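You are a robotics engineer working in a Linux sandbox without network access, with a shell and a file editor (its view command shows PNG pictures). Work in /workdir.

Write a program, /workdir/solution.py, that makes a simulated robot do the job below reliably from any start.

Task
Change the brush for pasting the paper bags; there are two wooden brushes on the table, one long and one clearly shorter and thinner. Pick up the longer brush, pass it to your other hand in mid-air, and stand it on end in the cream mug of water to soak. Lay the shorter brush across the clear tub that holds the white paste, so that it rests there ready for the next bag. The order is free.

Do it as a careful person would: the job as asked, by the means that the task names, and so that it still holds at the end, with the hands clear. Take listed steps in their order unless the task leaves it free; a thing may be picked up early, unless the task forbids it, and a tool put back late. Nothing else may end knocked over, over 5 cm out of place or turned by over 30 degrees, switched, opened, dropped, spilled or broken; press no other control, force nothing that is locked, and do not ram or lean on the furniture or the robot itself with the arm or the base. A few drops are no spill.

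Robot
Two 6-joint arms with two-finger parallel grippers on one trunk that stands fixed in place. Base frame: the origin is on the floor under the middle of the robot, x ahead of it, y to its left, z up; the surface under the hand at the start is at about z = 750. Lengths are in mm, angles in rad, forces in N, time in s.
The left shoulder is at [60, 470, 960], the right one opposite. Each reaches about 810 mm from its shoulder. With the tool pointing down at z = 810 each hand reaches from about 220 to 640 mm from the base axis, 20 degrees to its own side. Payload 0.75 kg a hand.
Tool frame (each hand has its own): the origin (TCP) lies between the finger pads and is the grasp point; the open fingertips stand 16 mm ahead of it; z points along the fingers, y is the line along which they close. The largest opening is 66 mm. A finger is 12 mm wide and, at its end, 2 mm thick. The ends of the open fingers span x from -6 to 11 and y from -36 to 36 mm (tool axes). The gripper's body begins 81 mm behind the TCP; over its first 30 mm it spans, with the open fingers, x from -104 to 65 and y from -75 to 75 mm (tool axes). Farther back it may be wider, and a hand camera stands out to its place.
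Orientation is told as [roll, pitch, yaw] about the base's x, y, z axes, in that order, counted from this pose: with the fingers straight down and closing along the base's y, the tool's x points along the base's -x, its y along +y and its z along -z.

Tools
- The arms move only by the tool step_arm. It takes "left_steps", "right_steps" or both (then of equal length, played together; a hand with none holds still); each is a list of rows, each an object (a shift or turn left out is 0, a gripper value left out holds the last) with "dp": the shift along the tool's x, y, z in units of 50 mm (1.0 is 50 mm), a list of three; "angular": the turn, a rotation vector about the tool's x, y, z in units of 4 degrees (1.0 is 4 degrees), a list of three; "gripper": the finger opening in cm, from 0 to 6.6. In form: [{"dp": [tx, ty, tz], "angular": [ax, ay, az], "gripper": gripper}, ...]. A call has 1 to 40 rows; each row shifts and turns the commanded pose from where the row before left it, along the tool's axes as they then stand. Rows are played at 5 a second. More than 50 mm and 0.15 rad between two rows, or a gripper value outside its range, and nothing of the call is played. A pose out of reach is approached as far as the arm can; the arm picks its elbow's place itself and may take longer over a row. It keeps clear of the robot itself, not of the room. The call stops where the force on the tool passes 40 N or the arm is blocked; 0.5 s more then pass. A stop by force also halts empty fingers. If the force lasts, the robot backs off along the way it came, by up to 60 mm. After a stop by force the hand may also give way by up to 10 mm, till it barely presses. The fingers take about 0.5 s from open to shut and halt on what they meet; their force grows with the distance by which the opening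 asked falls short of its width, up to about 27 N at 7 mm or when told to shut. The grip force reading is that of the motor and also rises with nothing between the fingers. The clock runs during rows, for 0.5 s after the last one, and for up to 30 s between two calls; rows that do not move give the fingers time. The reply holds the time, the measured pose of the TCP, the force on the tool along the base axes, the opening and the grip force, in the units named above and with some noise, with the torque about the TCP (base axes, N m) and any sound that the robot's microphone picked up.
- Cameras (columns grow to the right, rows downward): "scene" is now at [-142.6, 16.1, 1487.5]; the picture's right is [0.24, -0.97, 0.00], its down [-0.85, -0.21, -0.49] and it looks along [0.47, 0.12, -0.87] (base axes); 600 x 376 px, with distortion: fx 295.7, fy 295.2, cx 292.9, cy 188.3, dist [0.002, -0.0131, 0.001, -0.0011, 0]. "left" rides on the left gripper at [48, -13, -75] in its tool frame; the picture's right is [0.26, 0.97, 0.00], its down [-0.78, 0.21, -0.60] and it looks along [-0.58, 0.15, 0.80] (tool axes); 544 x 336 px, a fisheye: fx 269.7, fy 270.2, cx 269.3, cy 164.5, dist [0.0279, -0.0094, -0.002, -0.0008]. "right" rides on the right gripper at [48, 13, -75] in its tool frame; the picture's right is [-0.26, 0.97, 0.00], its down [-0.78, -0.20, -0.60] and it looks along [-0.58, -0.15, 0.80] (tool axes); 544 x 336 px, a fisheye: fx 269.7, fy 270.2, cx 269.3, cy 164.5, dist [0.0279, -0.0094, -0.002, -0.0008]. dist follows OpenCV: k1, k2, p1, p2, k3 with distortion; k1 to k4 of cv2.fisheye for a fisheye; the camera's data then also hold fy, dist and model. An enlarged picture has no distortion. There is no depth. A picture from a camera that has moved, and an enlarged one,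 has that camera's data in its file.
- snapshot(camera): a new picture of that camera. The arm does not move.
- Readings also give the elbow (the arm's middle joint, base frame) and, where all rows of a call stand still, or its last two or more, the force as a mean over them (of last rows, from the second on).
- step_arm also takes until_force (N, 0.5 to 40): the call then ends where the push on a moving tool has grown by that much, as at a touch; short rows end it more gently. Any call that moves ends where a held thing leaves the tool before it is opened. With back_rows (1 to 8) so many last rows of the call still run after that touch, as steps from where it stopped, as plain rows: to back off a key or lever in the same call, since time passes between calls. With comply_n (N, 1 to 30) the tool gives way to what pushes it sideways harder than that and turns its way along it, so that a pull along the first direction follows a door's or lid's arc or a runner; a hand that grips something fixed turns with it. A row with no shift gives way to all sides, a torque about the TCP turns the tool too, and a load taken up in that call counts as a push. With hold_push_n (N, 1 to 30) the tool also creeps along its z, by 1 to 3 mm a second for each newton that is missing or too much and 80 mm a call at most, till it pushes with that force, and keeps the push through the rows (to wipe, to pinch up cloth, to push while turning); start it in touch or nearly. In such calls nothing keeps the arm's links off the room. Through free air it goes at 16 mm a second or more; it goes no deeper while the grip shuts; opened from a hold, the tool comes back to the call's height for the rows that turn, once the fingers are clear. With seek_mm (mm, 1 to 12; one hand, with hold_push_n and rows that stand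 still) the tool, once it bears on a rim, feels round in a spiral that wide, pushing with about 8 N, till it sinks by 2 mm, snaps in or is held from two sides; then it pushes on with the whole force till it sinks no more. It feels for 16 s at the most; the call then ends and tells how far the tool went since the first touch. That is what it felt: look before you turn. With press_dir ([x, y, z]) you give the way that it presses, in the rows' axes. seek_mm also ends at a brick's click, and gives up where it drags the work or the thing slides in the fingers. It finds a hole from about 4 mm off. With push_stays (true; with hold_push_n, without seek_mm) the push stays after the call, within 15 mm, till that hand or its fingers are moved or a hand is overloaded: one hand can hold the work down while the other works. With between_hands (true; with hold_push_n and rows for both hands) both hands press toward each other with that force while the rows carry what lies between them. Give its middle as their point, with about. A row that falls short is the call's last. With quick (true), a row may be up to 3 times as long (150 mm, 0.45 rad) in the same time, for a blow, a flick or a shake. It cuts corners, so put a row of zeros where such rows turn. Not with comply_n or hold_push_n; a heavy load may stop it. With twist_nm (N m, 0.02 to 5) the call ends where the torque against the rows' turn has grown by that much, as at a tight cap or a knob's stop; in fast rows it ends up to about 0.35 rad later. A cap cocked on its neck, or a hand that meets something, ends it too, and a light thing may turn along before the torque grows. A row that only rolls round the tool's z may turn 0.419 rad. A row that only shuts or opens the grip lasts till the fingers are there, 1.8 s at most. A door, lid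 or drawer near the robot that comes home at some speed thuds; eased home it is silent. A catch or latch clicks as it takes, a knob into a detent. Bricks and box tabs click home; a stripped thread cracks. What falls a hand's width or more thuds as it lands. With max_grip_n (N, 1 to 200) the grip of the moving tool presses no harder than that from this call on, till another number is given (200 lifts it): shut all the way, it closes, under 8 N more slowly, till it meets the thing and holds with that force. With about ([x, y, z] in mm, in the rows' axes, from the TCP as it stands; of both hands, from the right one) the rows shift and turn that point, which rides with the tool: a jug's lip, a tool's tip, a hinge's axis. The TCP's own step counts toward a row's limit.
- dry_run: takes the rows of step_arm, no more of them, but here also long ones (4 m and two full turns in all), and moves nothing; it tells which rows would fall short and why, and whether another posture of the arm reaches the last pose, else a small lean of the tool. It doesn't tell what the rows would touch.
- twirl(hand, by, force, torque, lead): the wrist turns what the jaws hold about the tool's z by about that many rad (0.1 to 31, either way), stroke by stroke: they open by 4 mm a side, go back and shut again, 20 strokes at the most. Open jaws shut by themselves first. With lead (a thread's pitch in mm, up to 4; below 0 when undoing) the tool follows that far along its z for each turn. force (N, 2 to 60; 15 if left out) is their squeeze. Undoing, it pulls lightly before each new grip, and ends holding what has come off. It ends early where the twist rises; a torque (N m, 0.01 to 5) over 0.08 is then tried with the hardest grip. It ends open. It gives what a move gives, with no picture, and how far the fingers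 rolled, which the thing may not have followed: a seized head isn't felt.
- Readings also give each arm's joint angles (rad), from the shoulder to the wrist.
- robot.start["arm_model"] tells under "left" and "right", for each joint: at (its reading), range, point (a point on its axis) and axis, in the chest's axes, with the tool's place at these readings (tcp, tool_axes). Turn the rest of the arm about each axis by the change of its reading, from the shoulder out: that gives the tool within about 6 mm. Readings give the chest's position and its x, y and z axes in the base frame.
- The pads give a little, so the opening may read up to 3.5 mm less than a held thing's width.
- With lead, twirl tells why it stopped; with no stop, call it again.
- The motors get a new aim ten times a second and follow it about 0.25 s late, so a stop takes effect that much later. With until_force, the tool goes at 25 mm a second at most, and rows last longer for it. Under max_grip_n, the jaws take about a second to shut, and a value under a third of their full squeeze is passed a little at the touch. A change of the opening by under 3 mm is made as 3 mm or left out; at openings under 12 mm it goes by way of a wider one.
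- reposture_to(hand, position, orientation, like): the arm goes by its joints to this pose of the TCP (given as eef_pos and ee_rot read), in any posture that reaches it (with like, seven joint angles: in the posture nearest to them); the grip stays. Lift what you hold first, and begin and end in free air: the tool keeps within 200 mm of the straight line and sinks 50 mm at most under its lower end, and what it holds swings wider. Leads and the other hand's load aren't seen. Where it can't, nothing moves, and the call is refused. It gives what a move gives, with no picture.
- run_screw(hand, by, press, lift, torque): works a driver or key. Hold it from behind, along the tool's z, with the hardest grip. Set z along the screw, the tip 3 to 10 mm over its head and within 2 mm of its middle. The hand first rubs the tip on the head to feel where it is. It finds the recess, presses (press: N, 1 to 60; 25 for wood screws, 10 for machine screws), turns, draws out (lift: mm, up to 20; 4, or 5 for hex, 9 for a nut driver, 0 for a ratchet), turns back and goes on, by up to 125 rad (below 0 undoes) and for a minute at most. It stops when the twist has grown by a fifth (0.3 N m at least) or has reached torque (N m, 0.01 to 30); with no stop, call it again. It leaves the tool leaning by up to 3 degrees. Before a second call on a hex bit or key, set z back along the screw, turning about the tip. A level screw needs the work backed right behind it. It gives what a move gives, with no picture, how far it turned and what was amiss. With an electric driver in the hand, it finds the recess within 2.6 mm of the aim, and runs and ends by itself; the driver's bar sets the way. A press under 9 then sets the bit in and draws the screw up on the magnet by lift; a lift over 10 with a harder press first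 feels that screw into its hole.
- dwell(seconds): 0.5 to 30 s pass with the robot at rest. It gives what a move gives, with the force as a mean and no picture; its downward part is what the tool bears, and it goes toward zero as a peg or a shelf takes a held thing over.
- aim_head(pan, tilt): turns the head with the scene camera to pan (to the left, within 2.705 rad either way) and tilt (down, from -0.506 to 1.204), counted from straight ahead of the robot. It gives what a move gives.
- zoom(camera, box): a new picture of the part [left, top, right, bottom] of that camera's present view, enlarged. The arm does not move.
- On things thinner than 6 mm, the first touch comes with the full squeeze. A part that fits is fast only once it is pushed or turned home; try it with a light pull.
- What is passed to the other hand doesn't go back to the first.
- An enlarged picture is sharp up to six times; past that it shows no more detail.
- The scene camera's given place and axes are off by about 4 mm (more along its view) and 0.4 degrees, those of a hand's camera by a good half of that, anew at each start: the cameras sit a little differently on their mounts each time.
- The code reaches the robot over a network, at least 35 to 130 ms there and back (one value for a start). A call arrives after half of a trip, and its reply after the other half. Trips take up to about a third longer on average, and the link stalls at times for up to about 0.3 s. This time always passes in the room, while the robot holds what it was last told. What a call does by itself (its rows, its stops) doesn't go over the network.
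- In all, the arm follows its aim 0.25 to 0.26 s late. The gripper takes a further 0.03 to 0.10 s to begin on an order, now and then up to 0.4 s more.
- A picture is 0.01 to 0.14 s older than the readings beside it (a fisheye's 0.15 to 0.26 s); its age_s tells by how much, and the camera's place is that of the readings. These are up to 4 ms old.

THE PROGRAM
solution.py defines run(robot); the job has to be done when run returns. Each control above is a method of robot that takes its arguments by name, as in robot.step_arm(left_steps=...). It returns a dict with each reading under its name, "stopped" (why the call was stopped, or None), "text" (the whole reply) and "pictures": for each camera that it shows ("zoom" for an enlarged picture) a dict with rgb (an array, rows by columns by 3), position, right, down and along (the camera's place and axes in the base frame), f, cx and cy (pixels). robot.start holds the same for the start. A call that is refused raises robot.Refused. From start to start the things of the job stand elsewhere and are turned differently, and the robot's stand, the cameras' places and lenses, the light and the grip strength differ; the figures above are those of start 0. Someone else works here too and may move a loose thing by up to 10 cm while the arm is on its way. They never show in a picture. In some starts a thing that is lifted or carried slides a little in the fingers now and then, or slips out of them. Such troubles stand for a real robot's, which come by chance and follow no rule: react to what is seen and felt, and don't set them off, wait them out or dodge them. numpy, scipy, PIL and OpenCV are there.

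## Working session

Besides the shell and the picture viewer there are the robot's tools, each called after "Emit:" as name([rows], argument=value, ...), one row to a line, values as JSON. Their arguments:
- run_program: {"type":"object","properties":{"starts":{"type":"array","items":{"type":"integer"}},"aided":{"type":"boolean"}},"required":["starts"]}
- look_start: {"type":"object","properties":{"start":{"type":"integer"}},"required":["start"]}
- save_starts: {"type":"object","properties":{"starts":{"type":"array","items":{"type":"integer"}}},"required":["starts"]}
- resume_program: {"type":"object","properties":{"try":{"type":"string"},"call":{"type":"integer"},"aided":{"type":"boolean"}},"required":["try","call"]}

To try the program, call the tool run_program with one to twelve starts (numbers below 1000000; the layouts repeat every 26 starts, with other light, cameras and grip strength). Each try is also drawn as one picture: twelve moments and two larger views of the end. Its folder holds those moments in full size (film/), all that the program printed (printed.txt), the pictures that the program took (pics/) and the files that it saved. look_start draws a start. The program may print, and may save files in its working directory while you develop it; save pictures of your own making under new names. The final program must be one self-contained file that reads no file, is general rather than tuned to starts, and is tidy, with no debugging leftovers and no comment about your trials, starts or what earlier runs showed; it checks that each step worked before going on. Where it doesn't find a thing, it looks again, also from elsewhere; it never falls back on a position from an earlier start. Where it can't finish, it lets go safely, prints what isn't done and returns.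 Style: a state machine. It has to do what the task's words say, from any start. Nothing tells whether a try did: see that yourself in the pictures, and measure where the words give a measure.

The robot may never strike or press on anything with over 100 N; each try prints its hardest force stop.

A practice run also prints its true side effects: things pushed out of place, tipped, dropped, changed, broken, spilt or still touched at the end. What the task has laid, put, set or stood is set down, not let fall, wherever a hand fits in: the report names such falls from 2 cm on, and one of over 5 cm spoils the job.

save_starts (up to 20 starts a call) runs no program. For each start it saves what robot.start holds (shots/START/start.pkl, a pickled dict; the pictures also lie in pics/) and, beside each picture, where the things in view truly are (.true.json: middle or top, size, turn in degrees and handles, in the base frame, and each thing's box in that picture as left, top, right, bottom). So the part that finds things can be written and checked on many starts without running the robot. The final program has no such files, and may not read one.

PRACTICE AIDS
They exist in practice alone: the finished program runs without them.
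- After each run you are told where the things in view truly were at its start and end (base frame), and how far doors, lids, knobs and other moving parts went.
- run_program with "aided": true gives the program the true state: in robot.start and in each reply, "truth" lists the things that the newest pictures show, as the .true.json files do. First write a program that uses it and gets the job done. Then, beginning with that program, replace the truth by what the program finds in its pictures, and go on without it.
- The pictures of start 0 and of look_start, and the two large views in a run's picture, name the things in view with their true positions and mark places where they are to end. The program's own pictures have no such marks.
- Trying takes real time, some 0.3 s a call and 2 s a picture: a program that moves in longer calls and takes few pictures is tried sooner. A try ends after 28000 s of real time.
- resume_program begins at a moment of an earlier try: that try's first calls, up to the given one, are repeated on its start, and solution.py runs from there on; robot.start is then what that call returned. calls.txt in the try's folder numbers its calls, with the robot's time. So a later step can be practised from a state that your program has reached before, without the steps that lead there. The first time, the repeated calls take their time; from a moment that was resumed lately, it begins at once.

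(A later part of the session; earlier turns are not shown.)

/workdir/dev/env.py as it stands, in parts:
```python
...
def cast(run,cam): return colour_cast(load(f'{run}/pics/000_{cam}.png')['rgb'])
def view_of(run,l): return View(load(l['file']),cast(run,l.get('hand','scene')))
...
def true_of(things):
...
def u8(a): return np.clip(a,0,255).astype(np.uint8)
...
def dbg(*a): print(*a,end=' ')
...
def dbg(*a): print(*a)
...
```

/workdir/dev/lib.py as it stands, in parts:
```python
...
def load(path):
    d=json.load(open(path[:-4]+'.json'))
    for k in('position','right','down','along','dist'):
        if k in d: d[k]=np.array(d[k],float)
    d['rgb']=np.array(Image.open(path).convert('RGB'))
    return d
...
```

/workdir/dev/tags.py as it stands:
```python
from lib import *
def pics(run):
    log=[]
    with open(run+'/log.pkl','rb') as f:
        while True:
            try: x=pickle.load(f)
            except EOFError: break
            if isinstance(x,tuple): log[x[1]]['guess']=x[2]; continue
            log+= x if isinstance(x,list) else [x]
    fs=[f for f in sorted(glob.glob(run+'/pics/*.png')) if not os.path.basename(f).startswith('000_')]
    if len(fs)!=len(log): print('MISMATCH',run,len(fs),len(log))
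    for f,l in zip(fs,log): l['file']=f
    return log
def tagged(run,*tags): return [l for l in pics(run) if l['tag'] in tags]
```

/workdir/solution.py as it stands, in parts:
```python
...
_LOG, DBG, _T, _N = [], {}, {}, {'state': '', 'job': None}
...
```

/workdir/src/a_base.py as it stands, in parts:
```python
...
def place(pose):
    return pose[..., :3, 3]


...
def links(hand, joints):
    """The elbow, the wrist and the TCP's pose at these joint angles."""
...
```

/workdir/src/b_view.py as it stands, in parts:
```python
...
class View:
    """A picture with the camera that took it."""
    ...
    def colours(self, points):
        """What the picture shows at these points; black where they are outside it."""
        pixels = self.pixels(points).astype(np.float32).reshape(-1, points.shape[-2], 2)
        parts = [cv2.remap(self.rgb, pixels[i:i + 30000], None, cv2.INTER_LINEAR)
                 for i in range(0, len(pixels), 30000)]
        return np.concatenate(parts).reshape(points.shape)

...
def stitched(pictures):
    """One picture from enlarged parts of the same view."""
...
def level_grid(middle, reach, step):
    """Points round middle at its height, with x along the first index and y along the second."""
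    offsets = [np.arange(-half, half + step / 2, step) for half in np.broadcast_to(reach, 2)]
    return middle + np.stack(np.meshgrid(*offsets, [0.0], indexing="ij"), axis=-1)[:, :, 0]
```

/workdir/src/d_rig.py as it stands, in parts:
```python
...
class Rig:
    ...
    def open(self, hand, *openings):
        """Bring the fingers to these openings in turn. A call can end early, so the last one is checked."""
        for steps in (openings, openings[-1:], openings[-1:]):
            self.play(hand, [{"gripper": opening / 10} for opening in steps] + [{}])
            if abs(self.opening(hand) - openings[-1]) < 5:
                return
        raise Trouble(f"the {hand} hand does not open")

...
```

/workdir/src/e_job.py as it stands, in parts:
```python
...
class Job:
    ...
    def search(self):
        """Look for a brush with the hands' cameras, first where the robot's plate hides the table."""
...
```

View /workdir/dev/o.png

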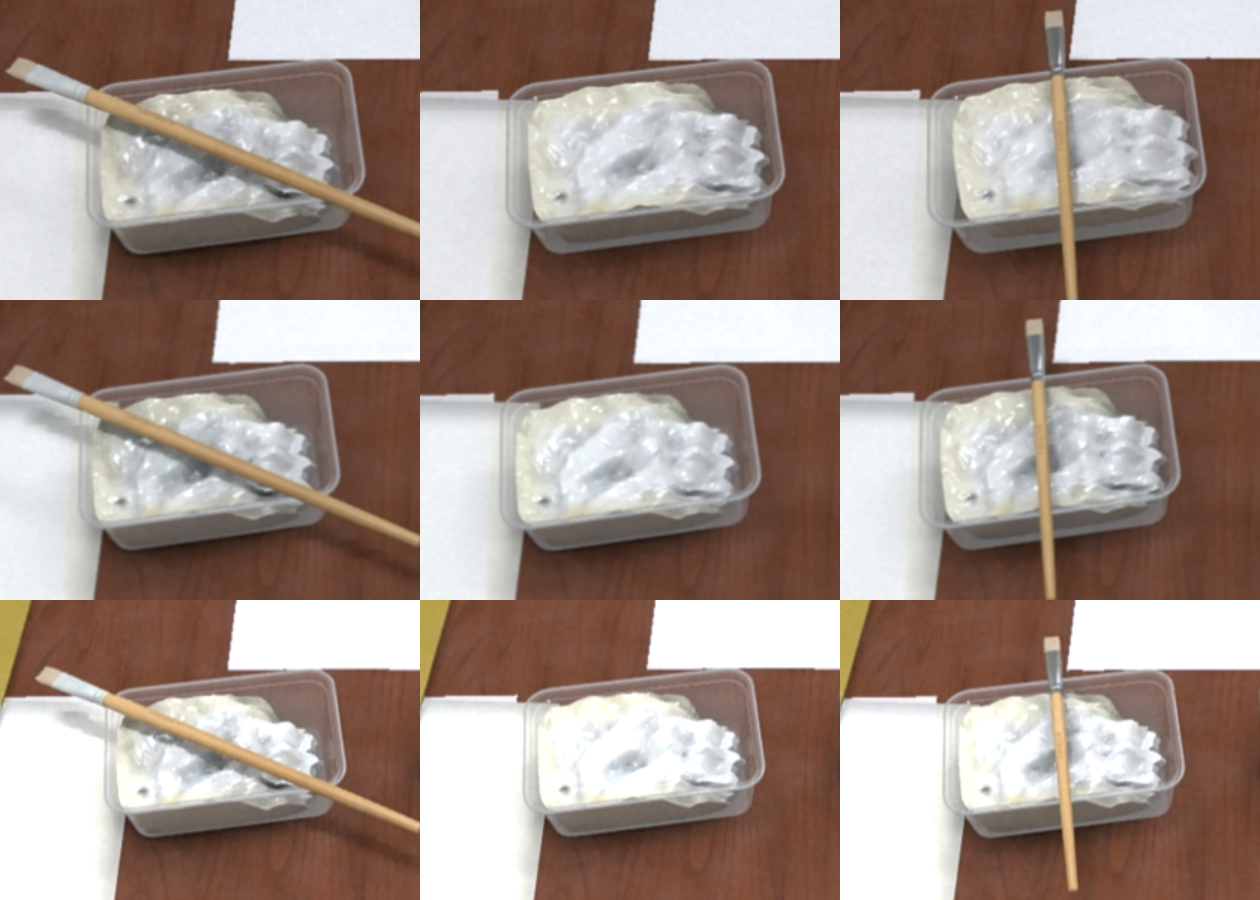

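```bash
cd /workdir/dev && cat > paste2.py <<'E'
from env import *
import sys
from PIL import Image
ims=[]
for s in sys.argv[2:]:
    run=f'/workdir/runs/{sys.argv[1]}_start{s}'; P=pics(run); row=[]
    T=true_of(sum([l['truth'] for l in P[:4]],[]))
    S=[i for i,l in enumerate(P) if l['tag']=='survey']
    views=[View(stitched([load(l['file']) for l in P[k:k+4]]),cast(run,'scene')) for k in (S[0],S[-8])]+[view_of(run,l) for l in P if l['tag']=='lay_narrow'][-2:]+[View(stitched([load(l['file']) for l in P[-4:]]),cast(run,'scene'))]
    for v in views:
        row.append(u8(v.colours(level_grid(place(T['tub'])-15*Z,(100,115),0.9)))[::-1,::-1])
    ims.append(np.hstack(row))
Image.fromarray(np.vstack(ims)).save('o.png')
E
python3 paste2.py 030 144 149 132 141; cat ../shots/14/pics/000_scene.true.json 2>/dev/null | python3 -c "
import json,sys
d=json.load(sys.stdin); d=d if isinstance(d,list) else d.get('things',d)
print([t for t in d if 'paste' in t['name']])"
```

```text
[{'name': 'paste brush', 'centre': [414.0, 163.0, 811.0], 'size': [341.0, 17.0, 12.0], 'yaw': 64.0, 'tilt': 0, 'foot_top_z': [805.0, 818.0], 'box': [256, 129, 344, 191]}, {'name': 'paste tub', 'centre': [429.0, 163.0, 778.0], 'size': [178.0, 120.0, 56.0], 'yaw': -81.0, 'tilt': 0, 'foot_top_z': [750.0, 806.0], 'box': [266, 140, 329, 181]}, {'name': 'starch paste', 'centre': [424.0, 177.0, 769.0], 'corners': [[475.0, 128.0, 765.0], [456.0, 244.0, 762.0], [378.0, 232.0, 763.0], [389.0, 113.0, 771.0]], 'top_z': 794.0, 'box': [270, 144, 321, 180]}]
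```

View /workdir/dev/o.png

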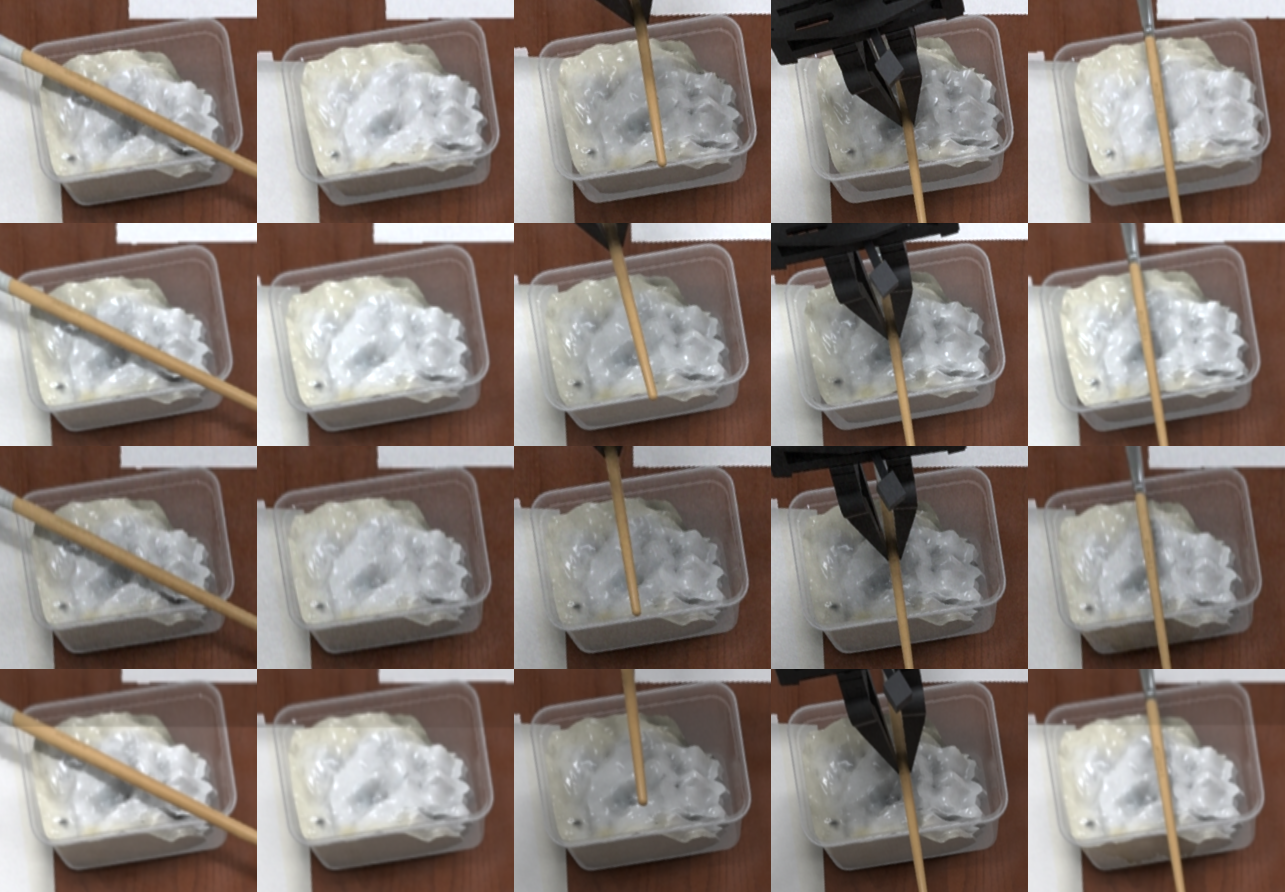

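```bash
cd /workdir && cat > dev/slips.py <<'E'
import sys,re,glob,numpy as np
sys.path.insert(0,'/workdir/dev')
from env import *
rows=[]
for r in sorted(glob.glob('/workdir/runs/0*_*')):
    n=int(r.split('/')[-1][:3])
    if n<int(sys.argv[1]) or n in(26,29): continue
    try: L=open(r+'/dbg.txt').read().split('\n')
    except: continue
    st='';cur=None
    for i,l in enumerate(L):
        if l.startswith('STATE'): st=l.split()[1]
        if l.startswith('  plan') and st=='pick_narrow': s=re.search(r' s (\d+)',l)[1]
        if st=='pick_narrow' and l.startswith('  standoff 0'):
            g=re.search(r't(\d+) (\w) n(\d+) p\[(.*?)\] q\[(.*?)\] F\[(.*?)\] w(\S+) g(\S+)',L[i+1])
            if g and float(g[7])<15:
                q=np.radians([float(x) for x in g[5].split()]); P=links('left' if g[2]=='l' else 'right',q)[2]
                cur=[r.split('/')[-1],int(s),round(np.degrees(np.arcsin(P[2,1]))),round(np.degrees(np.arcsin(P[2,0]))),float(g[7]),float(g[8]),re.search(r'error \[(.*?)\]',l)[1].split()[2],int(g[1]),'']; rows.append(cur)
        if cur and 'narrow brush slipped' in l: cur[-1]='SLIP '+st; cur=None
for x in sorted(rows,key=lambda x:abs(x[2])):
    if x[1]>70: print(*x)
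E
python3 dev/slips.py 23
```

```text
027_start52 135 0 -15 8.2 26.1 0.4 156 
027_start87 135 0 0 8.3 32.7 -0.1 111 
028_start128 135 0 -16 8.7 24.6 0.3 141 
028_start128 135 0 15 8.7 24.6 -4.6 198 
030_start132 135 0 -1 8.6 29.5 2.9 143 
030_start143 135 0 0 8.5 32.8 -3.2 136 
030_start145 135 0 0 8.5 33.0 -1.6 116 
024_start70 115 -1 0 8.2 20.6 0.3 126 
024_start76 115 1 -15 8.0 33.3 -1.6 128 SLIP lay_narrow
027_start78 135 1 -15 8.5 33.3 2.1 135 
030_start137 135 1 -16 8.7 21.6 -3.4 121 
030_start131 135 -3 -1 8.6 33.3 -0.3 126 
027_start57 135 4 -15 8.4 33.1 5.3 125 
027_start81 135 -5 14 8.4 29.4 9. 131 
030_start135 135 5 -16 8.3 33.3 3.8 127 
030_start140 135 5 -15 8.5 25.6 1.2 138 
028_start81 135 -6 14 8.4 29.7 9.8 130 
025_start70 135 7 15 8.6 21.1 1.7 126 
025_start96 145 7 15 8.2 32.6 1.6 125 
027_start86 105 -7 -18 7.5 23.1 0.4 115 
028_start86 105 -7 -16 7.8 22.8 2.8 113 
030_start144 135 -7 -1 8.0 32.9 -0. 134 
025_start44 145 8 16 8.3 32.7 2. 127 
030_start136 135 -8 0 7.9 26.6 1.6 122 
027_start64 135 -12 -2 8.4 27.2 2.5 119 
027_start97 135 -12 0 8.4 28.5 1.4 138 
030_start141 135 12 -1 8.1 32.9 2.1 126 
030_start149 135 -12 0 8.4 25.4 -1. 128 
028_start180 135 -15 15 8.4 26.8 4.1 135 
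030_start148 155 -15 -14 8.1 33.3 8. 267 
030_start148 155 -19 -28 8.1 33.0 10.6 184 SLIP pick_narrow
028_start102 135 -20 14 8.5 21.7 6.5 116 
028_start154 135 -20 13 8.5 32.7 0.4 130 
027_start76 135 -21 15 8.4 33.1 2.9 120 
030_start148 155 24 16 8.5 33.1 4.2 224 SLIP lay_narrow
027_start102 165 -41 0 0.0 15.1 2.8 149 
```

```bash
cd /workdir && cat build.sh && ./build.sh final && cat > dev/lint.py <<'E'
import ast,re,collections
src=open('/workdir/solution.py').read(); t=ast.parse(src)
words=collections.Counter(re.findall(r'[A-Za-z_]\w*',src))
for n in ast.walk(t):
    if isinstance(n,(ast.FunctionDef,ast.ClassDef)) and words[n.name]<2: print('unused def',n.name)
    if isinstance(n,ast.FunctionDef):
        st={x.id for x in ast.walk(n) if isinstance(x,ast.Name) and isinstance(x.ctx,ast.Store)}|{a.arg for a in n.args.args}
        ld={x.id for x in ast.walk(n) if isinstance(x,ast.Name) and isinstance(x.ctx,ast.Load)}
        if st-ld-{'_','self'}: print('unused local',n.name,st-ld-{'_','self'})
for n in t.body:
    if isinstance(n,ast.Assign):
        for x in ast.walk(n):
            if isinstance(x,ast.Name) and isinstance(x.ctx,ast.Store) and words[x.id]<2: print('unused const',x.id)
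for i,l in enumerate(src.split('\n'),1):
    if len(l)>120: print('long',i,len(l))
    if re.search('dbg|DBG|truth|pickle|open\(.[^h]*\.',l) and 'rig.open' not in l and 'self.open' not in l: print('dbg',i,l)
print(len(src.split('\n')))
E
python3 dev/lint.py; python3 - <<'E'
import pickle,glob,numpy as np
for k in('chest position',):
    S=[pickle.load(open(f,'rb')) for f in glob.glob('/workdir/shots/*/start.pkl')]
    print([k for k in S[0]]); 
    print(np.ptp([s['chest position'] for s in S],axis=0) if 'chest position' in S[0] else '')
E
./build.sh
```

```text
#!/bin/sh
cd /workdir/src
if [ "$1" = final ]; then cat a_base.py b_view.py b_find.py c_plan.py d_rig.py e_job.py | grep -v '#DBG' > ../solution.py
else cat a_base.py b_view.py b_find.py c_plan.py d_rig.py e_job.py x_dbg.py > ../solution.py; fi
python3 -m py_compile ../solution.py && wc -l ../solution.py
1559 ../solution.py
long 431 121
long 994 121
1560
['stopped', 'text', 'time', 'left_eef_pos', 'left_ee_rot', 'left_ft_force', 'left_wrist_torque', 'left_width', 'left_grasp_force', 'left_joint angles', 'left_elbow', 'right_eef_pos', 'right_ee_rot', 'right_ft_force', 'right_wrist_torque', 'right_width', 'right_grasp_force', 'right_joint angles', 'right_elbow', 'chest position', 'chest axes', 'head pan, tilt', 'pictures', 'arm_model']
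[0.5 0.3 0.4]
1639 ../solution.py/workdir/dev/lint.py:16: SyntaxWarning: invalid escape sequence '\('
  if re.search('dbg|DBG|truth|pickle|open\(.[^h]*\.',l) and 'rig.open' not in l and 'self.open' not in l: print('dbg',i,l)
```

Emit:
run_program(starts=[156,160,165,168,172,173,176,177,178,179,181,185], aided=true)

```text
start 156: the program ran to its end; ended at 172 s after 94 calls; force stops 0; side effects: none; picture: runs/031_start156/film.png
truly, at the start (base frame, mm): paste brush middle [414.0, 63.0, 811.0], turned 64.0 degrees; mug middle [391.0, -166.0, 797.0], turned -89.0 degrees; narrow brush middle [264.0, -56.0, 755.0], turned -118.0 degrees; paste tub middle [429.0, 64.0, 778.0], turned -81.0 degrees; starch paste middle [424.0, 77.0, 769.0]; half-made paper bag middle [368.0, 358.0, 754.0]; card mat middle [375.0, 362.0, 750.0], its own corners [[238.0, 591.0, 750.0], [226.0, 138.0, 750.0], [509.0, 151.0, 750.0], [525.0, 568.0, 750.0]], 100% lying open; bone folder middle [442.0, -289.0, 753.0], turned -18.0 degrees; cardboard former middle [453.0, 359.0, 753.0], turned -90.0 degrees; paper sheet under the former middle [366.0, 392.0, 751.0], its own corners [[213.0, 618.0, 750.0], [224.0, 149.0, 751.0], [519.0, 189.0, 751.0], [508.0, 610.0, 750.0]], 100% lying open
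truly, at the end (base frame, mm): paste brush middle [440.0, -104.0, 904.0], turned -142.0 degrees; mug middle [391.0, -166.0, 797.0], turned -89.0 degrees; narrow brush middle [412.0, 59.0, 810.0], turned 9.0 degrees; paste tub middle [429.0, 64.0, 778.0], turned -81.0 degrees; paper sheet under the former middle [366.0, 392.0, 751.0], its own corners [[213.0, 618.0, 750.0], [224.0, 149.0, 751.0], [519.0, 189.0, 751.0], [508.0, 610.0, 750.0]], 100% lying open; half-made paper bag middle [368.0, 358.0, 754.0]; card mat middle [375.0, 362.0, 750.0], its own corners [[238.0, 591.0, 750.0], [226.0, 138.0, 750.0], [509.0, 151.0, 750.0], [525.0, 568.0, 750.0]], 100% lying open; cardboard former middle [453.0, 359.0, 753.0], turned -90.0 degrees; bone folder middle [442.0, -289.0, 753.0], turned -18.0 degrees; paper bag middle [475.0, 711.0, 752.0]; paper bag middle [500.0, 750.0, 782.0]; paper bag middle [478.0, 758.0, 775.0]; paper bag middle [479.0, 753.0, 771.0]; paper bag middle [492.0, 755.0, 778.0]; paper bag middle [478.0, 750.0, 768.0]; paper bag middle [473.0, 749.0, 764.0]
Done.

start 160: the program ran to its end; ended at 149 s after 93 calls; force stops 0; side effects: none; picture: runs/031_start160/film.png
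truly, at the start (base frame, mm): paste brush middle [364.0, 113.0, 811.0], turned 64.0 degrees; mug middle [372.0, -128.0, 797.0], turned 165.0 degrees; narrow brush middle [250.0, -111.0, 755.0], turned 91.0 degrees; paste tub middle [379.0, 114.0, 778.0], turned -81.0 degrees; starch paste middle [374.0, 127.0, 769.0]; bone folder middle [392.0, -239.0, 753.0], turned -18.0 degrees; cardboard former middle [403.0, 409.0, 753.0], turned -90.0 degrees; half-made paper bag middle [318.0, 408.0, 754.0]; card mat middle [325.0, 412.0, 750.0], its own corners [[188.0, 641.0, 750.0], [176.0, 188.0, 750.0], [459.0, 201.0, 750.0], [475.0, 618.0, 750.0]], 100% lying open; paper sheet under the former middle [316.0, 442.0, 751.0], its own corners [[163.0, 668.0, 750.0], [174.0, 199.0, 751.0], [469.0, 239.0, 751.0], [458.0, 660.0, 750.0]], 100% lying open; spare blank middle [631.0, -84.0, 751.0], its own corners [[501.0, 128.0, 751.0], [496.0, -292.0, 751.0], [761.0, -295.0, 751.0], [766.0, 125.0, 751.0]], 100% lying open; spare blank middle [633.0, -87.0, 752.0], its own corners [[505.0, 125.0, 752.0], [496.0, -295.0, 752.0], [761.0, -300.0, 752.0], [770.0, 120.0, 752.0]], 100% lying open; spare blank middle [633.0, -85.0, 750.0], its own corners [[506.0, 128.0, 750.0], [496.0, -292.0, 750.0], [761.0, -298.0, 751.0], [771.0, 121.0, 750.0]], 100% lying open; spare blank middle [634.0, -78.0, 751.0], its own corners [[499.0, 131.0, 751.0], [504.0, -289.0, 751.0], [769.0, -286.0, 751.0], [764.0, 134.0, 751.0]], 100% lying open; spare blank middle [637.0, -90.0, 750.0], its own corners [[500.0, 117.0, 750.0], [511.0, -303.0, 750.0], [775.0, -296.0, 750.0], [764.0, 124.0, 750.0]], 100% lying open; spare blank middle [639.0, -78.0, 751.0], its own corners [[503.0, 130.0, 751.0],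 [510.0, -290.0, 751.0], [775.0, -285.0, 751.0], [768.0, 135.0, 751.0]], 100% lying open
truly, at the end (base frame, mm): paste brush middle [385.0, -199.0, 898.0], turned 84.0 degrees; mug middle [377.0, -128.0, 797.0], turned 156.0 degrees; narrow brush middle [372.0, 112.0, 810.0], turned 10.0 degrees; paste tub middle [379.0, 114.0, 778.0], turned -81.0 degrees; paper sheet under the former middle [316.0, 442.0, 751.0], its own corners [[163.0, 668.0, 750.0], [174.0, 199.0, 751.0], [469.0, 239.0, 751.0], [458.0, 660.0, 750.0]], 100% lying open; half-made paper bag middle [318.0, 408.0, 754.0]; card mat middle [325.0, 412.0, 750.0], its own corners [[188.0, 641.0, 750.0], [176.0, 188.0, 750.0], [459.0, 201.0, 750.0], [475.0, 618.0, 750.0]], 100% lying open; cardboard former middle [403.0, 409.0, 753.0], turned -90.0 degrees; bone folder middle [392.0, -239.0, 753.0], turned -18.0 degrees; paper bag middle [425.0, 761.0, 752.0]; paper bag middle [450.0, 800.0, 782.0]; paper bag middle [522.0, 722.0, 753.0]; paper bag middle [442.0, 805.0, 778.0]; paper bag middle [429.0, 803.0, 771.0]; paper bag middle [428.0, 800.0, 768.0]; paper bag middle [428.0, 808.0, 775.0]
Done.

start 165: the program ran to its end; ended at 128 s after 85 calls; force stops 0; side effects: none; picture: runs/031_start165/film.png
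truly, at the start (base frame, mm): paste brush middle [408.0, -178.0, 811.0], turned 19.0 degrees; mug middle [258.0, -360.0, 797.0], turned -135.0 degrees; narrow brush middle [257.0, -181.0, 755.0], turned 50.0 degrees; paste tub middle [419.0, -188.0, 778.0], turned -126.0 degrees; spare blank middle [458.0, -506.0, 751.0], its own corners [[516.0, -264.0, 751.0], [215.0, -557.0, 751.0], [400.0, -747.0, 751.0], [701.0, -454.0, 751.0]], 100% lying open; spare blank middle [456.0, -509.0, 752.0], its own corners [[516.0, -268.0, 752.0], [213.0, -559.0, 752.0], [397.0, -750.0, 752.0], [700.0, -460.0, 752.0]], 100% lying open; spare blank middle [464.0, -503.0, 751.0], its own corners [[516.0, -261.0, 751.0], [222.0, -561.0, 751.0], [412.0, -746.0, 751.0], [706.0, -446.0, 751.0]], 100% lying open; spare blank middle [458.0, -508.0, 750.0], its own corners [[519.0, -267.0, 750.0], [215.0, -557.0, 750.0], [398.0, -749.0, 751.0], [702.0, -459.0, 750.0]], 100% lying open; spare blank middle [468.0, -507.0, 751.0], its own corners [[518.0, -264.0, 751.0], [226.0, -566.0, 751.0], [417.0, -750.0, 751.0], [709.0, -448.0, 751.0]], 100% lying open; spare blank middle [458.0, -514.0, 750.0], its own corners [[506.0, -271.0, 750.0], [217.0, -575.0, 750.0], [409.0, -758.0, 750.0], [699.0, -453.0, 750.0]], 100% lying open; bone folder middle [179.0, -446.0, 753.0], turned -63.0 degrees; starch paste middle [425.0, -175.0, 769.0]
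truly, at the end (base frame, mm): paste brush middle [290.0, -408.0, 900.0], turned 115.0 degrees; mug middle [258.0, -360.0, 797.0], turned -135.0 degrees; narrow brush middle [412.0, -180.0, 810.0], turned -36.0 degrees; paste tub middle [419.0, -187.0, 778.0], turned -126.0 degrees; spare blank middle [456.0, -509.0, 752.0], its own corners [[516.0, -268.0, 752.0], [213.0, -559.0, 752.0], [397.0, -750.0, 752.0], [700.0, -460.0, 752.0]], 100% lying open; spare blank middle [458.0, -506.0, 751.0], its own corners [[516.0, -264.0, 751.0], [215.0, -557.0, 751.0], [400.0, -747.0, 751.0], [701.0, -454.0, 751.0]], 100% lying open; spare blank middle [458.0, -508.0, 750.0], its own corners [[519.0, -267.0, 750.0], [215.0, -557.0, 750.0], [398.0, -749.0, 751.0], [702.0, -459.0, 750.0]], 100% lying open; spare blank middle [458.0, -514.0, 750.0], its own corners [[506.0, -271.0, 750.0], [217.0, -575.0, 750.0], [409.0, -758.0, 750.0], [699.0, -453.0, 750.0]], 100% lying open; spare blank middle [464.0, -503.0, 751.0], its own corners [[516.0, -261.0, 751.0], [222.0, -561.0, 751.0], [412.0, -746.0, 751.0], [706.0, -446.0, 751.0]], 100% lying open; spare blank middle [468.0, -507.0, 751.0], its own corners [[518.0, -264.0, 751.0], [226.0, -566.0, 751.0], [417.0, -750.0, 751.0], [709.0, -448.0, 751.0]], 100% lying open; bone folder middle [179.0, -446.0, 753.0], turned -63.0 degrees; starch paste middle [425.0, -177.0, 770.0]
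Done.

start 168: the program ran to its end; ended at 148 s after 92 calls; force stops 0; side effects: none; picture: runs/031_start168/film.png
truly, at the start (base frame, mm): paste brush middle [414.0, 63.0, 811.0], turned 64.0 degrees; mug middle [448.0, -184.0, 797.0], turned 87.0 degrees; narrow brush middle [221.0, -20.0, 755.0], turned -92.0 degrees; paste tub middle [429.0, 64.0, 778.0], turned -81.0 degrees; bone folder middle [442.0, -289.0, 753.0], turned -18.0 degrees; starch paste middle [424.0, 77.0, 769.0]; half-made paper bag middle [368.0, 358.0, 754.0]; card mat middle [375.0, 362.0, 750.0], its own corners [[238.0, 591.0, 750.0], [226.0, 138.0, 750.0], [509.0, 151.0, 750.0], [525.0, 568.0, 750.0]], 100% lying open
truly, at the end (base frame, mm): paste brush middle [509.0, -214.0, 899.0], turned 166.0 degrees; mug middle [448.0, -184.0, 797.0], turned 87.0 degrees; narrow brush middle [410.0, 63.0, 810.0], turned 10.0 degrees; paste tub middle [429.0, 64.0, 778.0], turned -81.0 degrees; paper sheet under the former middle [366.0, 392.0, 751.0], its own corners [[213.0, 618.0, 750.0], [224.0, 149.0, 751.0], [519.0, 189.0, 751.0], [508.0, 610.0, 750.0]], 100% lying open; half-made paper bag middle [368.0, 358.0, 754.0]; card mat middle [375.0, 362.0, 750.0], its own corners [[238.0, 591.0, 750.0], [226.0, 138.0, 750.0], [509.0, 151.0, 750.0], [525.0, 568.0, 750.0]], 100% lying open; cardboard former middle [453.0, 359.0, 753.0], turned -90.0 degrees; bone folder middle [442.0, -289.0, 753.0], turned -18.0 degrees; paper bag middle [475.0, 711.0, 752.0]; paper bag middle [500.0, 750.0, 782.0]; paper bag middle [478.0, 758.0, 775.0]; paper bag middle [479.0, 753.0, 771.0]; paper bag middle [492.0, 755.0, 778.0]; paper bag middle [478.0, 750.0,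 768.0]; paper bag middle [473.0, 749.0, 764.0]
Done.

start 172: the program ran to its end; ended at 178 s after 108 calls; force stops 0; side effects: none; picture: runs/031_start172/film.png
truly, at the start (base frame, mm): paste brush middle [414.0, 63.0, 811.0], turned 64.0 degrees; mug middle [463.0, -185.0, 797.0], turned 163.0 degrees; narrow brush middle [260.0, -83.0, 755.0], turned 72.0 degrees; paste tub middle [429.0, 64.0, 778.0], turned -81.0 degrees; starch paste middle [424.0, 77.0, 769.0]; bone folder middle [442.0, -289.0, 753.0], turned -18.0 degrees; half-made paper bag middle [368.0, 358.0, 754.0]; card mat middle [375.0, 362.0, 750.0], its own corners [[238.0, 591.0, 750.0], [226.0, 138.0, 750.0], [509.0, 151.0, 750.0], [525.0, 568.0, 750.0]], 100% lying open; cardboard former middle [453.0, 359.0, 753.0], turned -90.0 degrees; paper sheet under the former middle [366.0, 392.0, 751.0], its own corners [[213.0, 618.0, 750.0], [224.0, 149.0, 751.0], [519.0, 189.0, 751.0], [508.0, 610.0, 750.0]], 100% lying open
truly, at the end (base frame, mm): paste brush middle [529.0, -232.0, 898.0], turned 140.0 degrees; mug middle [463.0, -185.0, 797.0], turned 163.0 degrees; narrow brush middle [410.0, 57.0, 810.0], turned 19.0 degrees; paste tub middle [428.0, 64.0, 778.0], turned -81.0 degrees; paper sheet under the former middle [366.0, 392.0, 751.0], its own corners [[213.0, 618.0, 750.0], [224.0, 149.0, 751.0], [519.0, 189.0, 751.0], [508.0, 610.0, 750.0]], 100% lying open; half-made paper bag middle [368.0, 358.0, 754.0]; card mat middle [375.0, 362.0, 750.0], its own corners [[238.0, 591.0, 750.0], [226.0, 138.0, 750.0], [509.0, 151.0, 750.0], [525.0, 568.0, 750.0]], 100% lying open; cardboard former middle [453.0, 359.0, 753.0], turned -90.0 degrees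; bone folder middle [442.0, -289.0, 753.0], turned -18.0 degrees; paper bag middle [475.0, 711.0, 752.0]; paper bag middle [500.0, 750.0, 782.0]; paper bag middle [478.0, 758.0, 775.0]; paper bag middle [479.0, 753.0, 771.0]; paper bag middle [492.0, 755.0, 778.0]; paper bag middle [478.0, 750.0, 768.0]; paper bag middle [473.0, 749.0, 764.0]
pick_narrow: the narrow brush is no longer where it was
Done.

start 173: the program ran to its end; ended at 156 s after 99 calls; force stops 0; side effects: none; picture: runs/031_start173/film.png
truly, at the start (base frame, mm): paste brush middle [514.0, 163.0, 811.0], turned 64.0 degrees; mug middle [538.0, -67.0, 797.0], turned 159.0 degrees; narrow brush middle [377.0, 66.0, 755.0], turned -103.0 degrees; paste tub middle [529.0, 163.0, 778.0], turned -81.0 degrees; bone folder middle [542.0, -189.0, 753.0], turned -18.0 degrees; starch paste middle [524.0, 177.0, 769.0]; half-made paper bag middle [468.0, 458.0, 754.0]; card mat middle [475.0, 462.0, 750.0], its own corners [[338.0, 691.0, 750.0], [326.0, 238.0, 750.0], [609.0, 251.0, 750.0], [625.0, 668.0, 750.0]], 100% lying open; paper sheet under the former middle [466.0, 492.0, 751.0], its own corners [[313.0, 718.0, 750.0], [324.0, 249.0, 751.0], [619.0, 289.0, 751.0], [608.0, 710.0, 750.0]], 100% lying open
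truly, at the end (base frame, mm): paste brush middle [603.0, -119.0, 900.0], turned 138.0 degrees; mug middle [538.0, -67.0, 797.0], turned 159.0 degrees; narrow brush middle [521.0, 159.0, 810.0], turned 19.0 degrees; paste tub middle [529.0, 164.0, 778.0], turned -81.0 degrees; half-made paper bag middle [468.0, 458.0, 754.0]; paper sheet under the former middle [466.0, 492.0, 751.0], its own corners [[313.0, 718.0, 750.0], [324.0, 249.0, 751.0], [619.0, 289.0, 751.0], [608.0, 710.0, 750.0]], 100% lying open; card mat middle [475.0, 462.0, 750.0], its own corners [[338.0, 691.0, 750.0], [326.0, 238.0, 750.0], [609.0, 251.0, 750.0], [625.0, 668.0, 750.0]], 100% lying open; cardboard former middle [553.0, 459.0, 753.0], turned -90.0 degrees
Done.

start 176: the program ran to its end; ended at 152 s after 88 calls; force stops 0; side effects: narrow brush tipped; picture: runs/031_start176/film.png
truly, at the start (base frame, mm): paste brush middle [414.0, 163.0, 811.0], turned 64.0 degrees; mug middle [391.0, -78.0, 797.0], turned -31.0 degrees; narrow brush middle [249.0, 42.0, 755.0], turned 105.0 degrees; paste tub middle [429.0, 164.0, 778.0], turned -81.0 degrees; starch paste middle [424.0, 177.0, 769.0]; half-made paper bag middle [368.0, 458.0, 754.0]; card mat middle [375.0, 462.0, 750.0], its own corners [[238.0, 691.0, 750.0], [226.0, 238.0, 750.0], [509.0, 251.0, 750.0], [525.0, 668.0, 750.0]], 100% lying open; bone folder middle [442.0, -189.0, 753.0], turned -18.0 degrees; cardboard former middle [453.0, 459.0, 753.0], turned -90.0 degrees; paper sheet under the former middle [366.0, 492.0, 751.0], its own corners [[213.0, 718.0, 750.0], [224.0, 249.0, 751.0], [519.0, 289.0, 751.0], [508.0, 710.0, 750.0]], 100% lying open
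truly, at the end (base frame, mm): paste brush middle [419.0, -117.0, 900.0], turned 139.0 degrees; mug middle [391.0, -78.0, 797.0], turned -31.0 degrees; narrow brush middle [400.0, 154.0, 812.0], turned 20.0 degrees; paste tub middle [429.0, 164.0, 778.0], turned -81.0 degrees; half-made paper bag middle [368.0, 458.0, 754.0]; paper sheet under the former middle [366.0, 492.0, 751.0], its own corners [[213.0, 718.0, 750.0], [224.0, 249.0, 751.0], [519.0, 289.0, 751.0], [508.0, 710.0, 750.0]], 100% lying open; card mat middle [375.0, 462.0, 750.0], its own corners [[238.0, 691.0, 750.0], [226.0, 238.0, 750.0], [509.0, 251.0, 750.0], [525.0, 668.0, 750.0]], 100% lying open; cardboard former middle [453.0, 459.0, 753.0], turned -90.0 degrees; starch paste middle [440.0, 158.0, 777.0]; bone folder middle [442.0, -189.0, 753.0], turned -18.0 degrees
Done.

start 177: the program ran to its end; ended at 264 s after 151 calls; force stops 0; side effects: none; picture: runs/031_start177/film.png
truly, at the start (base frame, mm): paste brush middle [414.0, 163.0, 811.0], turned 64.0 degrees; mug middle [475.0, -87.0, 797.0], turned -176.0 degrees; narrow brush middle [243.0, 82.0, 755.0], turned 109.0 degrees; paste tub middle [429.0, 164.0, 778.0], turned -81.0 degrees; bone folder middle [442.0, -189.0, 753.0], turned -18.0 degrees; starch paste middle [424.0, 177.0, 769.0]; half-made paper bag middle [368.0, 458.0, 754.0]; card mat middle [375.0, 462.0, 750.0], its own corners [[238.0, 691.0, 750.0], [226.0, 238.0, 750.0], [509.0, 251.0, 750.0], [525.0, 668.0, 750.0]], 100% lying open; paper sheet under the former middle [366.0, 492.0, 751.0], its own corners [[213.0, 718.0, 750.0], [224.0, 249.0, 751.0], [519.0, 289.0, 751.0], [508.0, 710.0, 750.0]], 100% lying open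; cardboard former middle [453.0, 459.0, 753.0], turned -90.0 degrees; spare blank middle [681.0, -34.0, 751.0], its own corners [[551.0, 178.0, 751.0], [546.0, -242.0, 751.0], [811.0, -245.0, 751.0], [816.0, 175.0, 751.0]], 100% lying open; spare blank middle [683.0, -37.0, 752.0], its own corners [[555.0, 175.0, 752.0], [546.0, -245.0, 752.0], [811.0, -250.0, 752.0], [820.0, 170.0, 752.0]], 100% lying open; spare blank middle [683.0, -35.0, 750.0], its own corners [[556.0, 178.0, 750.0], [546.0, -242.0, 750.0], [811.0, -248.0, 751.0], [821.0, 171.0, 750.0]], 100% lying open; spare blank middle [684.0, -28.0, 751.0], its own corners [[549.0, 181.0, 751.0], [554.0, -239.0, 751.0], [819.0, -236.0, 751.0], [814.0, 184.0, 751.0]], 100% lying open; spare blank middle [687.0, -40.0, 750.0], its own corners [[550.0, 167.0, 750.0], [561.0, -253.0, 750.0], [825.0, -246.0, 750.0], [814.0, 174.0, 750.0]], 100% lying open; spare blank middle [689.0, -28.0, 751.0], its own corners [[553.0, 180.0, 751.0], [560.0, -240.0, 751.0], [825.0, -235.0, 751.0], [818.0, 185.0, 751.0]], 100% lying open
truly, at the end (base frame, mm): paste brush middle [555.0, -107.0, 902.0], turned 160.0 degrees; mug middle [475.0, -87.0, 797.0], turned -176.0 degrees; narrow brush middle [411.0, 161.0, 818.0], turned 10.0 degrees; paste tub middle [428.0, 163.0, 778.0], turned -81.0 degrees; half-made paper bag middle [368.0, 458.0, 754.0]; paper sheet under the former middle [366.0, 492.0, 751.0], its own corners [[213.0, 718.0, 750.0], [224.0, 249.0, 751.0], [519.0, 289.0, 751.0], [508.0, 710.0, 750.0]], 100% lying open; card mat middle [375.0, 462.0, 750.0], its own corners [[238.0, 691.0, 750.0], [226.0, 238.0, 750.0], [509.0, 251.0, 750.0], [525.0, 668.0, 750.0]], 100% lying open; cardboard former middle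 [453.0, 459.0, 753.0], turned -90.0 degrees
Done.

start 178: the program ran to its end; ended at 148 s after 90 calls; force stops 0; side effects: none; picture: runs/031_start178/film.png
truly, at the start (base frame, mm): paste brush middle [414.0, 63.0, 811.0], turned 64.0 degrees; mug middle [433.0, -177.0, 797.0], turned -99.0 degrees; narrow brush middle [275.0, -44.0, 755.0], turned -81.0 degrees; paste tub middle [429.0, 63.0, 778.0], turned -81.0 degrees; starch paste middle [424.0, 77.0, 769.0]; bone folder middle [442.0, -289.0, 753.0], turned -18.0 degrees; half-made paper bag middle [368.0, 358.0, 754.0]; card mat middle [375.0, 362.0, 750.0], its own corners [[238.0, 591.0, 750.0], [226.0, 138.0, 750.0], [509.0, 151.0, 750.0], [525.0, 568.0, 750.0]], 100% lying open; paper sheet under the former middle [366.0, 392.0, 751.0], its own corners [[213.0, 618.0, 750.0], [224.0, 149.0, 751.0], [519.0, 189.0, 751.0], [508.0, 610.0, 750.0]], 100% lying open
truly, at the end (base frame, mm): paste brush middle [481.0, -205.0, 898.0], turned 138.0 degrees; mug middle [433.0, -177.0, 797.0], turned -99.0 degrees; narrow brush middle [418.0, 63.0, 810.0], turned 9.0 degrees; paste tub middle [428.0, 64.0, 778.0], turned -81.0 degrees; paper sheet under the former middle [366.0, 392.0, 751.0], its own corners [[213.0, 618.0, 750.0], [224.0, 149.0, 751.0], [519.0, 189.0, 751.0], [508.0, 610.0, 750.0]], 100% lying open; half-made paper bag middle [368.0, 358.0, 754.0]; card mat middle [375.0, 362.0, 750.0], its own corners [[238.0, 591.0, 750.0], [226.0, 138.0, 750.0], [509.0, 151.0, 750.0], [525.0, 568.0, 750.0]], 100% lying open; cardboard former middle [453.0, 359.0, 753.0], turned -90.0 degrees; bone folder middle [442.0, -289.0, 753.0], turned -18.0 degrees;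 paper bag middle [475.0, 711.0, 752.0]; paper bag middle [500.0, 750.0, 782.0]; paper bag middle [478.0, 758.0, 775.0]; paper bag middle [479.0, 753.0, 771.0]; paper bag middle [492.0, 755.0, 778.0]; paper bag middle [478.0, 750.0, 768.0]; paper bag middle [473.0, 749.0, 764.0]
Done.

start 179: the program ran to its end; ended at 150 s after 92 calls; force stops 0; side effects: none; picture: runs/031_start179/film.png
truly, at the start (base frame, mm): paste brush middle [414.0, 63.0, 811.0], turned 64.0 degrees; mug middle [420.0, -186.0, 797.0], turned 16.0 degrees; narrow brush middle [269.0, -97.0, 755.0], turned -79.0 degrees; paste tub middle [429.0, 64.0, 778.0], turned -81.0 degrees; bone folder middle [442.0, -289.0, 753.0], turned -18.0 degrees; starch paste middle [424.0, 77.0, 769.0]; half-made paper bag middle [368.0, 358.0, 754.0]; card mat middle [375.0, 362.0, 750.0], its own corners [[238.0, 591.0, 750.0], [226.0, 138.0, 750.0], [509.0, 151.0, 750.0], [525.0, 568.0, 750.0]], 100% lying open; paper sheet under the former middle [366.0, 392.0, 751.0], its own corners [[213.0, 618.0, 750.0], [224.0, 149.0, 751.0], [519.0, 189.0, 751.0], [508.0, 610.0, 750.0]], 100% lying open; spare blank middle [681.0, -134.0, 751.0], its own corners [[551.0, 78.0, 751.0], [546.0, -342.0, 751.0], [811.0, -345.0, 751.0], [816.0, 75.0, 751.0]], 100% lying open; spare blank middle [683.0, -137.0, 752.0], its own corners [[555.0, 75.0, 752.0], [546.0, -345.0, 752.0], [811.0, -350.0, 752.0], [820.0, 70.0, 752.0]], 100% lying open; spare blank middle [683.0, -135.0, 750.0], its own corners [[556.0, 78.0, 750.0], [546.0, -342.0, 750.0], [811.0, -348.0, 751.0], [821.0, 71.0, 750.0]], 100% lying open
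truly, at the end (base frame, mm): paste brush middle [465.0, -209.0, 898.0], turned 163.0 degrees; mug middle [420.0, -186.0, 797.0], turned 16.0 degrees; narrow brush middle [426.0, 59.0, 810.0], turned 9.0 degrees; paste tub middle [428.0, 64.0, 778.0], turned -81.0 degrees; paper sheet under the former middle [366.0, 392.0, 751.0], its own corners [[213.0, 618.0, 750.0], [224.0, 149.0, 751.0], [519.0, 189.0, 751.0], [508.0, 610.0, 750.0]], 100% lying open; half-made paper bag middle [368.0, 358.0, 754.0]; card mat middle [375.0, 362.0, 750.0], its own corners [[238.0, 591.0, 750.0], [226.0, 138.0, 750.0], [509.0, 151.0, 750.0], [525.0, 568.0, 750.0]], 100% lying open; cardboard former middle [453.0, 359.0, 753.0], turned -90.0 degrees; bone folder middle [442.0, -289.0, 753.0], turned -18.0 degrees; paper bag middle [475.0, 711.0, 752.0]; paper bag middle [500.0, 750.0, 782.0]; paper bag middle [478.0, 758.0, 775.0]; paper bag middle [479.0, 753.0, 771.0]; paper bag middle [492.0, 755.0, 778.0]; paper bag middle [478.0, 750.0, 768.0]; paper bag middle [473.0, 749.0, 764.0]
Done.

start 181: the program ran to its end; ended at 156 s after 97 calls; force stops 0; side effects: none; picture: runs/031_start181/film.png
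truly, at the start (base frame, mm): paste brush middle [414.0, 163.0, 811.0], turned 64.0 degrees; mug middle [461.0, -67.0, 797.0], turned -17.0 degrees; narrow brush middle [250.0, 41.0, 755.0], turned -89.0 degrees; paste tub middle [429.0, 164.0, 778.0], turned -81.0 degrees; starch paste middle [424.0, 177.0, 769.0]; bone folder middle [442.0, -189.0, 753.0], turned -18.0 degrees; half-made paper bag middle [368.0, 458.0, 754.0]; card mat middle [375.0, 462.0, 750.0], its own corners [[238.0, 691.0, 750.0], [226.0, 238.0, 750.0], [509.0, 251.0, 750.0], [525.0, 668.0, 750.0]], 100% lying open; cardboard former middle [453.0, 459.0, 753.0], turned -90.0 degrees; paper sheet under the former middle [366.0, 492.0, 751.0], its own corners [[213.0, 718.0, 750.0], [224.0, 249.0, 751.0], [519.0, 289.0, 751.0], [508.0, 710.0, 750.0]], 100% lying open
truly, at the end (base frame, mm): paste brush middle [501.0, -91.0, 898.0], turned 154.0 degrees; mug middle [461.0, -67.0, 797.0], turned -17.0 degrees; narrow brush middle [422.0, 163.0, 810.0], turned 9.0 degrees; paste tub middle [429.0, 164.0, 778.0], turned -81.0 degrees; half-made paper bag middle [368.0, 458.0, 754.0]; paper sheet under the former middle [366.0, 492.0, 751.0], its own corners [[213.0, 718.0, 750.0], [224.0, 249.0, 751.0], [519.0, 289.0, 751.0], [508.0, 710.0, 750.0]], 100% lying open; card mat middle [375.0, 462.0, 750.0], its own corners [[238.0, 691.0, 750.0], [226.0, 238.0, 750.0], [509.0, 251.0, 750.0], [525.0, 668.0, 750.0]], 100% lying open; cardboard former middle [453.0, 459.0, 753.0], turned -90.0 degrees; starch paste middle [432.0, 167.0, 771.0]
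Done.

start 185: the program ran to its end; ended at 165 s after 104 calls; force stops 0; side effects: none; picture: runs/031_start185/film.png
truly, at the start (base frame, mm): paste brush middle [264.0, 338.0, 811.0], turned 109.0 degrees; mug middle [412.0, 158.0, 797.0], turned -135.0 degrees; narrow brush middle [239.0, 183.0, 755.0], turned 138.0 degrees; paste tub middle [282.0, 349.0, 778.0], turned -35.0 degrees; starch paste middle [273.0, 355.0, 769.0]; cardboard former middle [67.0, 574.0, 753.0], turned -45.0 degrees; card mat middle [9.0, 521.0, 750.0], its own corners [[-249.0, 586.0, 750.0], [63.0, 258.0, 750.0], [253.0, 467.0, 750.0], [-30.0, 773.0, 750.0]], 100% lying open; paper sheet under the former middle [-18.0, 536.0, 751.0], its own corners [[-286.0, 587.0, 750.0], [53.0, 264.0, 751.0], [233.0, 501.0, 751.0], [-72.0, 791.0, 750.0]], 100% lying open; small paper sheet middle [395.0, 639.0, 751.0], its own corners [[292.0, 634.0, 751.0], [379.0, 537.0, 751.0], [498.0, 644.0, 751.0], [411.0, 741.0, 751.0]], 100% lying open; small paper sheet middle [395.0, 642.0, 751.0], its own corners [[293.0, 630.0, 751.0], [386.0, 539.0, 751.0], [498.0, 653.0, 751.0], [405.0, 744.0, 751.0]], 100% lying open; small paper sheet middle [395.0, 644.0, 751.0], its own corners [[293.0, 632.0, 751.0], [386.0, 542.0, 751.0], [497.0, 657.0, 751.0], [404.0, 747.0, 751.0]], 100% lying open; small paper sheet middle [402.0, 641.0, 750.0], its own corners [[299.0, 634.0, 750.0], [388.0, 539.0, 750.0], [505.0, 648.0, 750.0], [416.0, 744.0, 750.0]], 100% lying open; spare blank middle [574.0, 393.0, 751.0], its own corners [[331.0, 446.0, 751.0], [631.0, 152.0, 751.0], [817.0, 341.0, 751.0], [517.0, 635.0, 751.0]], 100% lying open; spare blank middle [578.0, 397.0, 751.0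], its own corners [[334.0, 447.0, 751.0], [637.0, 156.0, 751.0], [821.0, 346.0, 751.0], [519.0, 638.0, 751.0]], 100% lying open; spare blank middle [576.0, 387.0, 751.0], its own corners [[335.0, 445.0, 751.0], [628.0, 145.0, 751.0], [818.0, 330.0, 751.0], [524.0, 630.0, 751.0]], 100% lying open; spare blank middle [580.0, 386.0, 752.0], its own corners [[339.0, 446.0, 752.0], [630.0, 142.0, 752.0], [821.0, 326.0, 752.0], [530.0, 629.0, 752.0]], 100% lying open
truly, at the end (base frame, mm): paste brush middle [452.0, 113.0, 898.0], turned 115.0 degrees; mug middle [412.0, 158.0, 797.0], turned -135.0 degrees; narrow brush middle [273.0, 335.0, 810.0], turned 53.0 degrees; paste tub middle [283.0, 352.0, 778.0], turned -37.0 degrees; starch paste middle [273.0, 355.0, 769.0]; small paper sheet middle [395.0, 639.0, 751.0], its own corners [[292.0, 634.0, 751.0], [379.0, 537.0, 751.0], [498.0, 644.0, 751.0], [411.0, 741.0, 751.0]], 100% lying open; small paper sheet middle [395.0, 642.0, 751.0], its own corners [[293.0, 630.0, 751.0], [386.0, 539.0, 751.0], [498.0, 653.0, 751.0], [405.0, 744.0, 751.0]], 100% lying open; small paper sheet middle [402.0, 641.0, 750.0], its own corners [[299.0, 634.0, 750.0], [388.0, 539.0, 750.0], [505.0, 648.0, 750.0], [416.0, 744.0, 750.0]], 100% lying open; small paper sheet middle [395.0, 644.0, 751.0], its own corners [[293.0, 632.0, 751.0], [386.0, 542.0, 751.0], [497.0, 657.0, 751.0], [404.0, 747.0, 751.0]], 100% lying open; small paper sheet middle [398.0, 647.0, 750.0], its own corners [[296.0, 631.0, 750.0], [393.0, 544.0, 750.0], [500.0, 663.0, 750.0], [403.0, 750.0, 750.0]], 100% lying open; spare blank middle [574.0, 393.0, 751.0], its own corners [[331.0, 446.0, 751.0], [631.0, 152.0, 751.0], [817.0, 341.0, 751.0], [517.0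, 635.0, 751.0]], 100% lying open; spare blank middle [578.0, 397.0, 751.0], its own corners [[334.0, 447.0, 751.0], [637.0, 156.0, 751.0], [821.0, 346.0, 751.0], [519.0, 638.0, 751.0]], 100% lying open; spare blank middle [576.0, 387.0, 751.0], its own corners [[335.0, 445.0, 751.0], [628.0, 145.0, 751.0], [818.0, 330.0, 751.0], [524.0, 630.0, 751.0]], 100% lying open; spare blank middle [579.0, 388.0, 750.0], its own corners [[338.0, 448.0, 750.0], [628.0, 144.0, 750.0], [820.0, 327.0, 751.0], [530.0, 631.0, 750.0]], 100% lying open; spare blank middle [580.0, 386.0, 752.0], its own corners [[339.0, 446.0, 752.0], [630.0, 142.0, 752.0], [821.0, 326.0, 752.0], [530.0, 629.0, 752.0]], 100% lying open; spare blank middle [585.0, 387.0, 750.0], its own corners [[341.0, 436.0, 750.0], [646.0, 147.0, 750.0], [829.0, 339.0, 750.0], [524.0, 628.0, 750.0]], 100% lying open
stand_long: the right arm did not get where it was sent
pick_narrow: the narrow brush is no longer where it was
Done.
```

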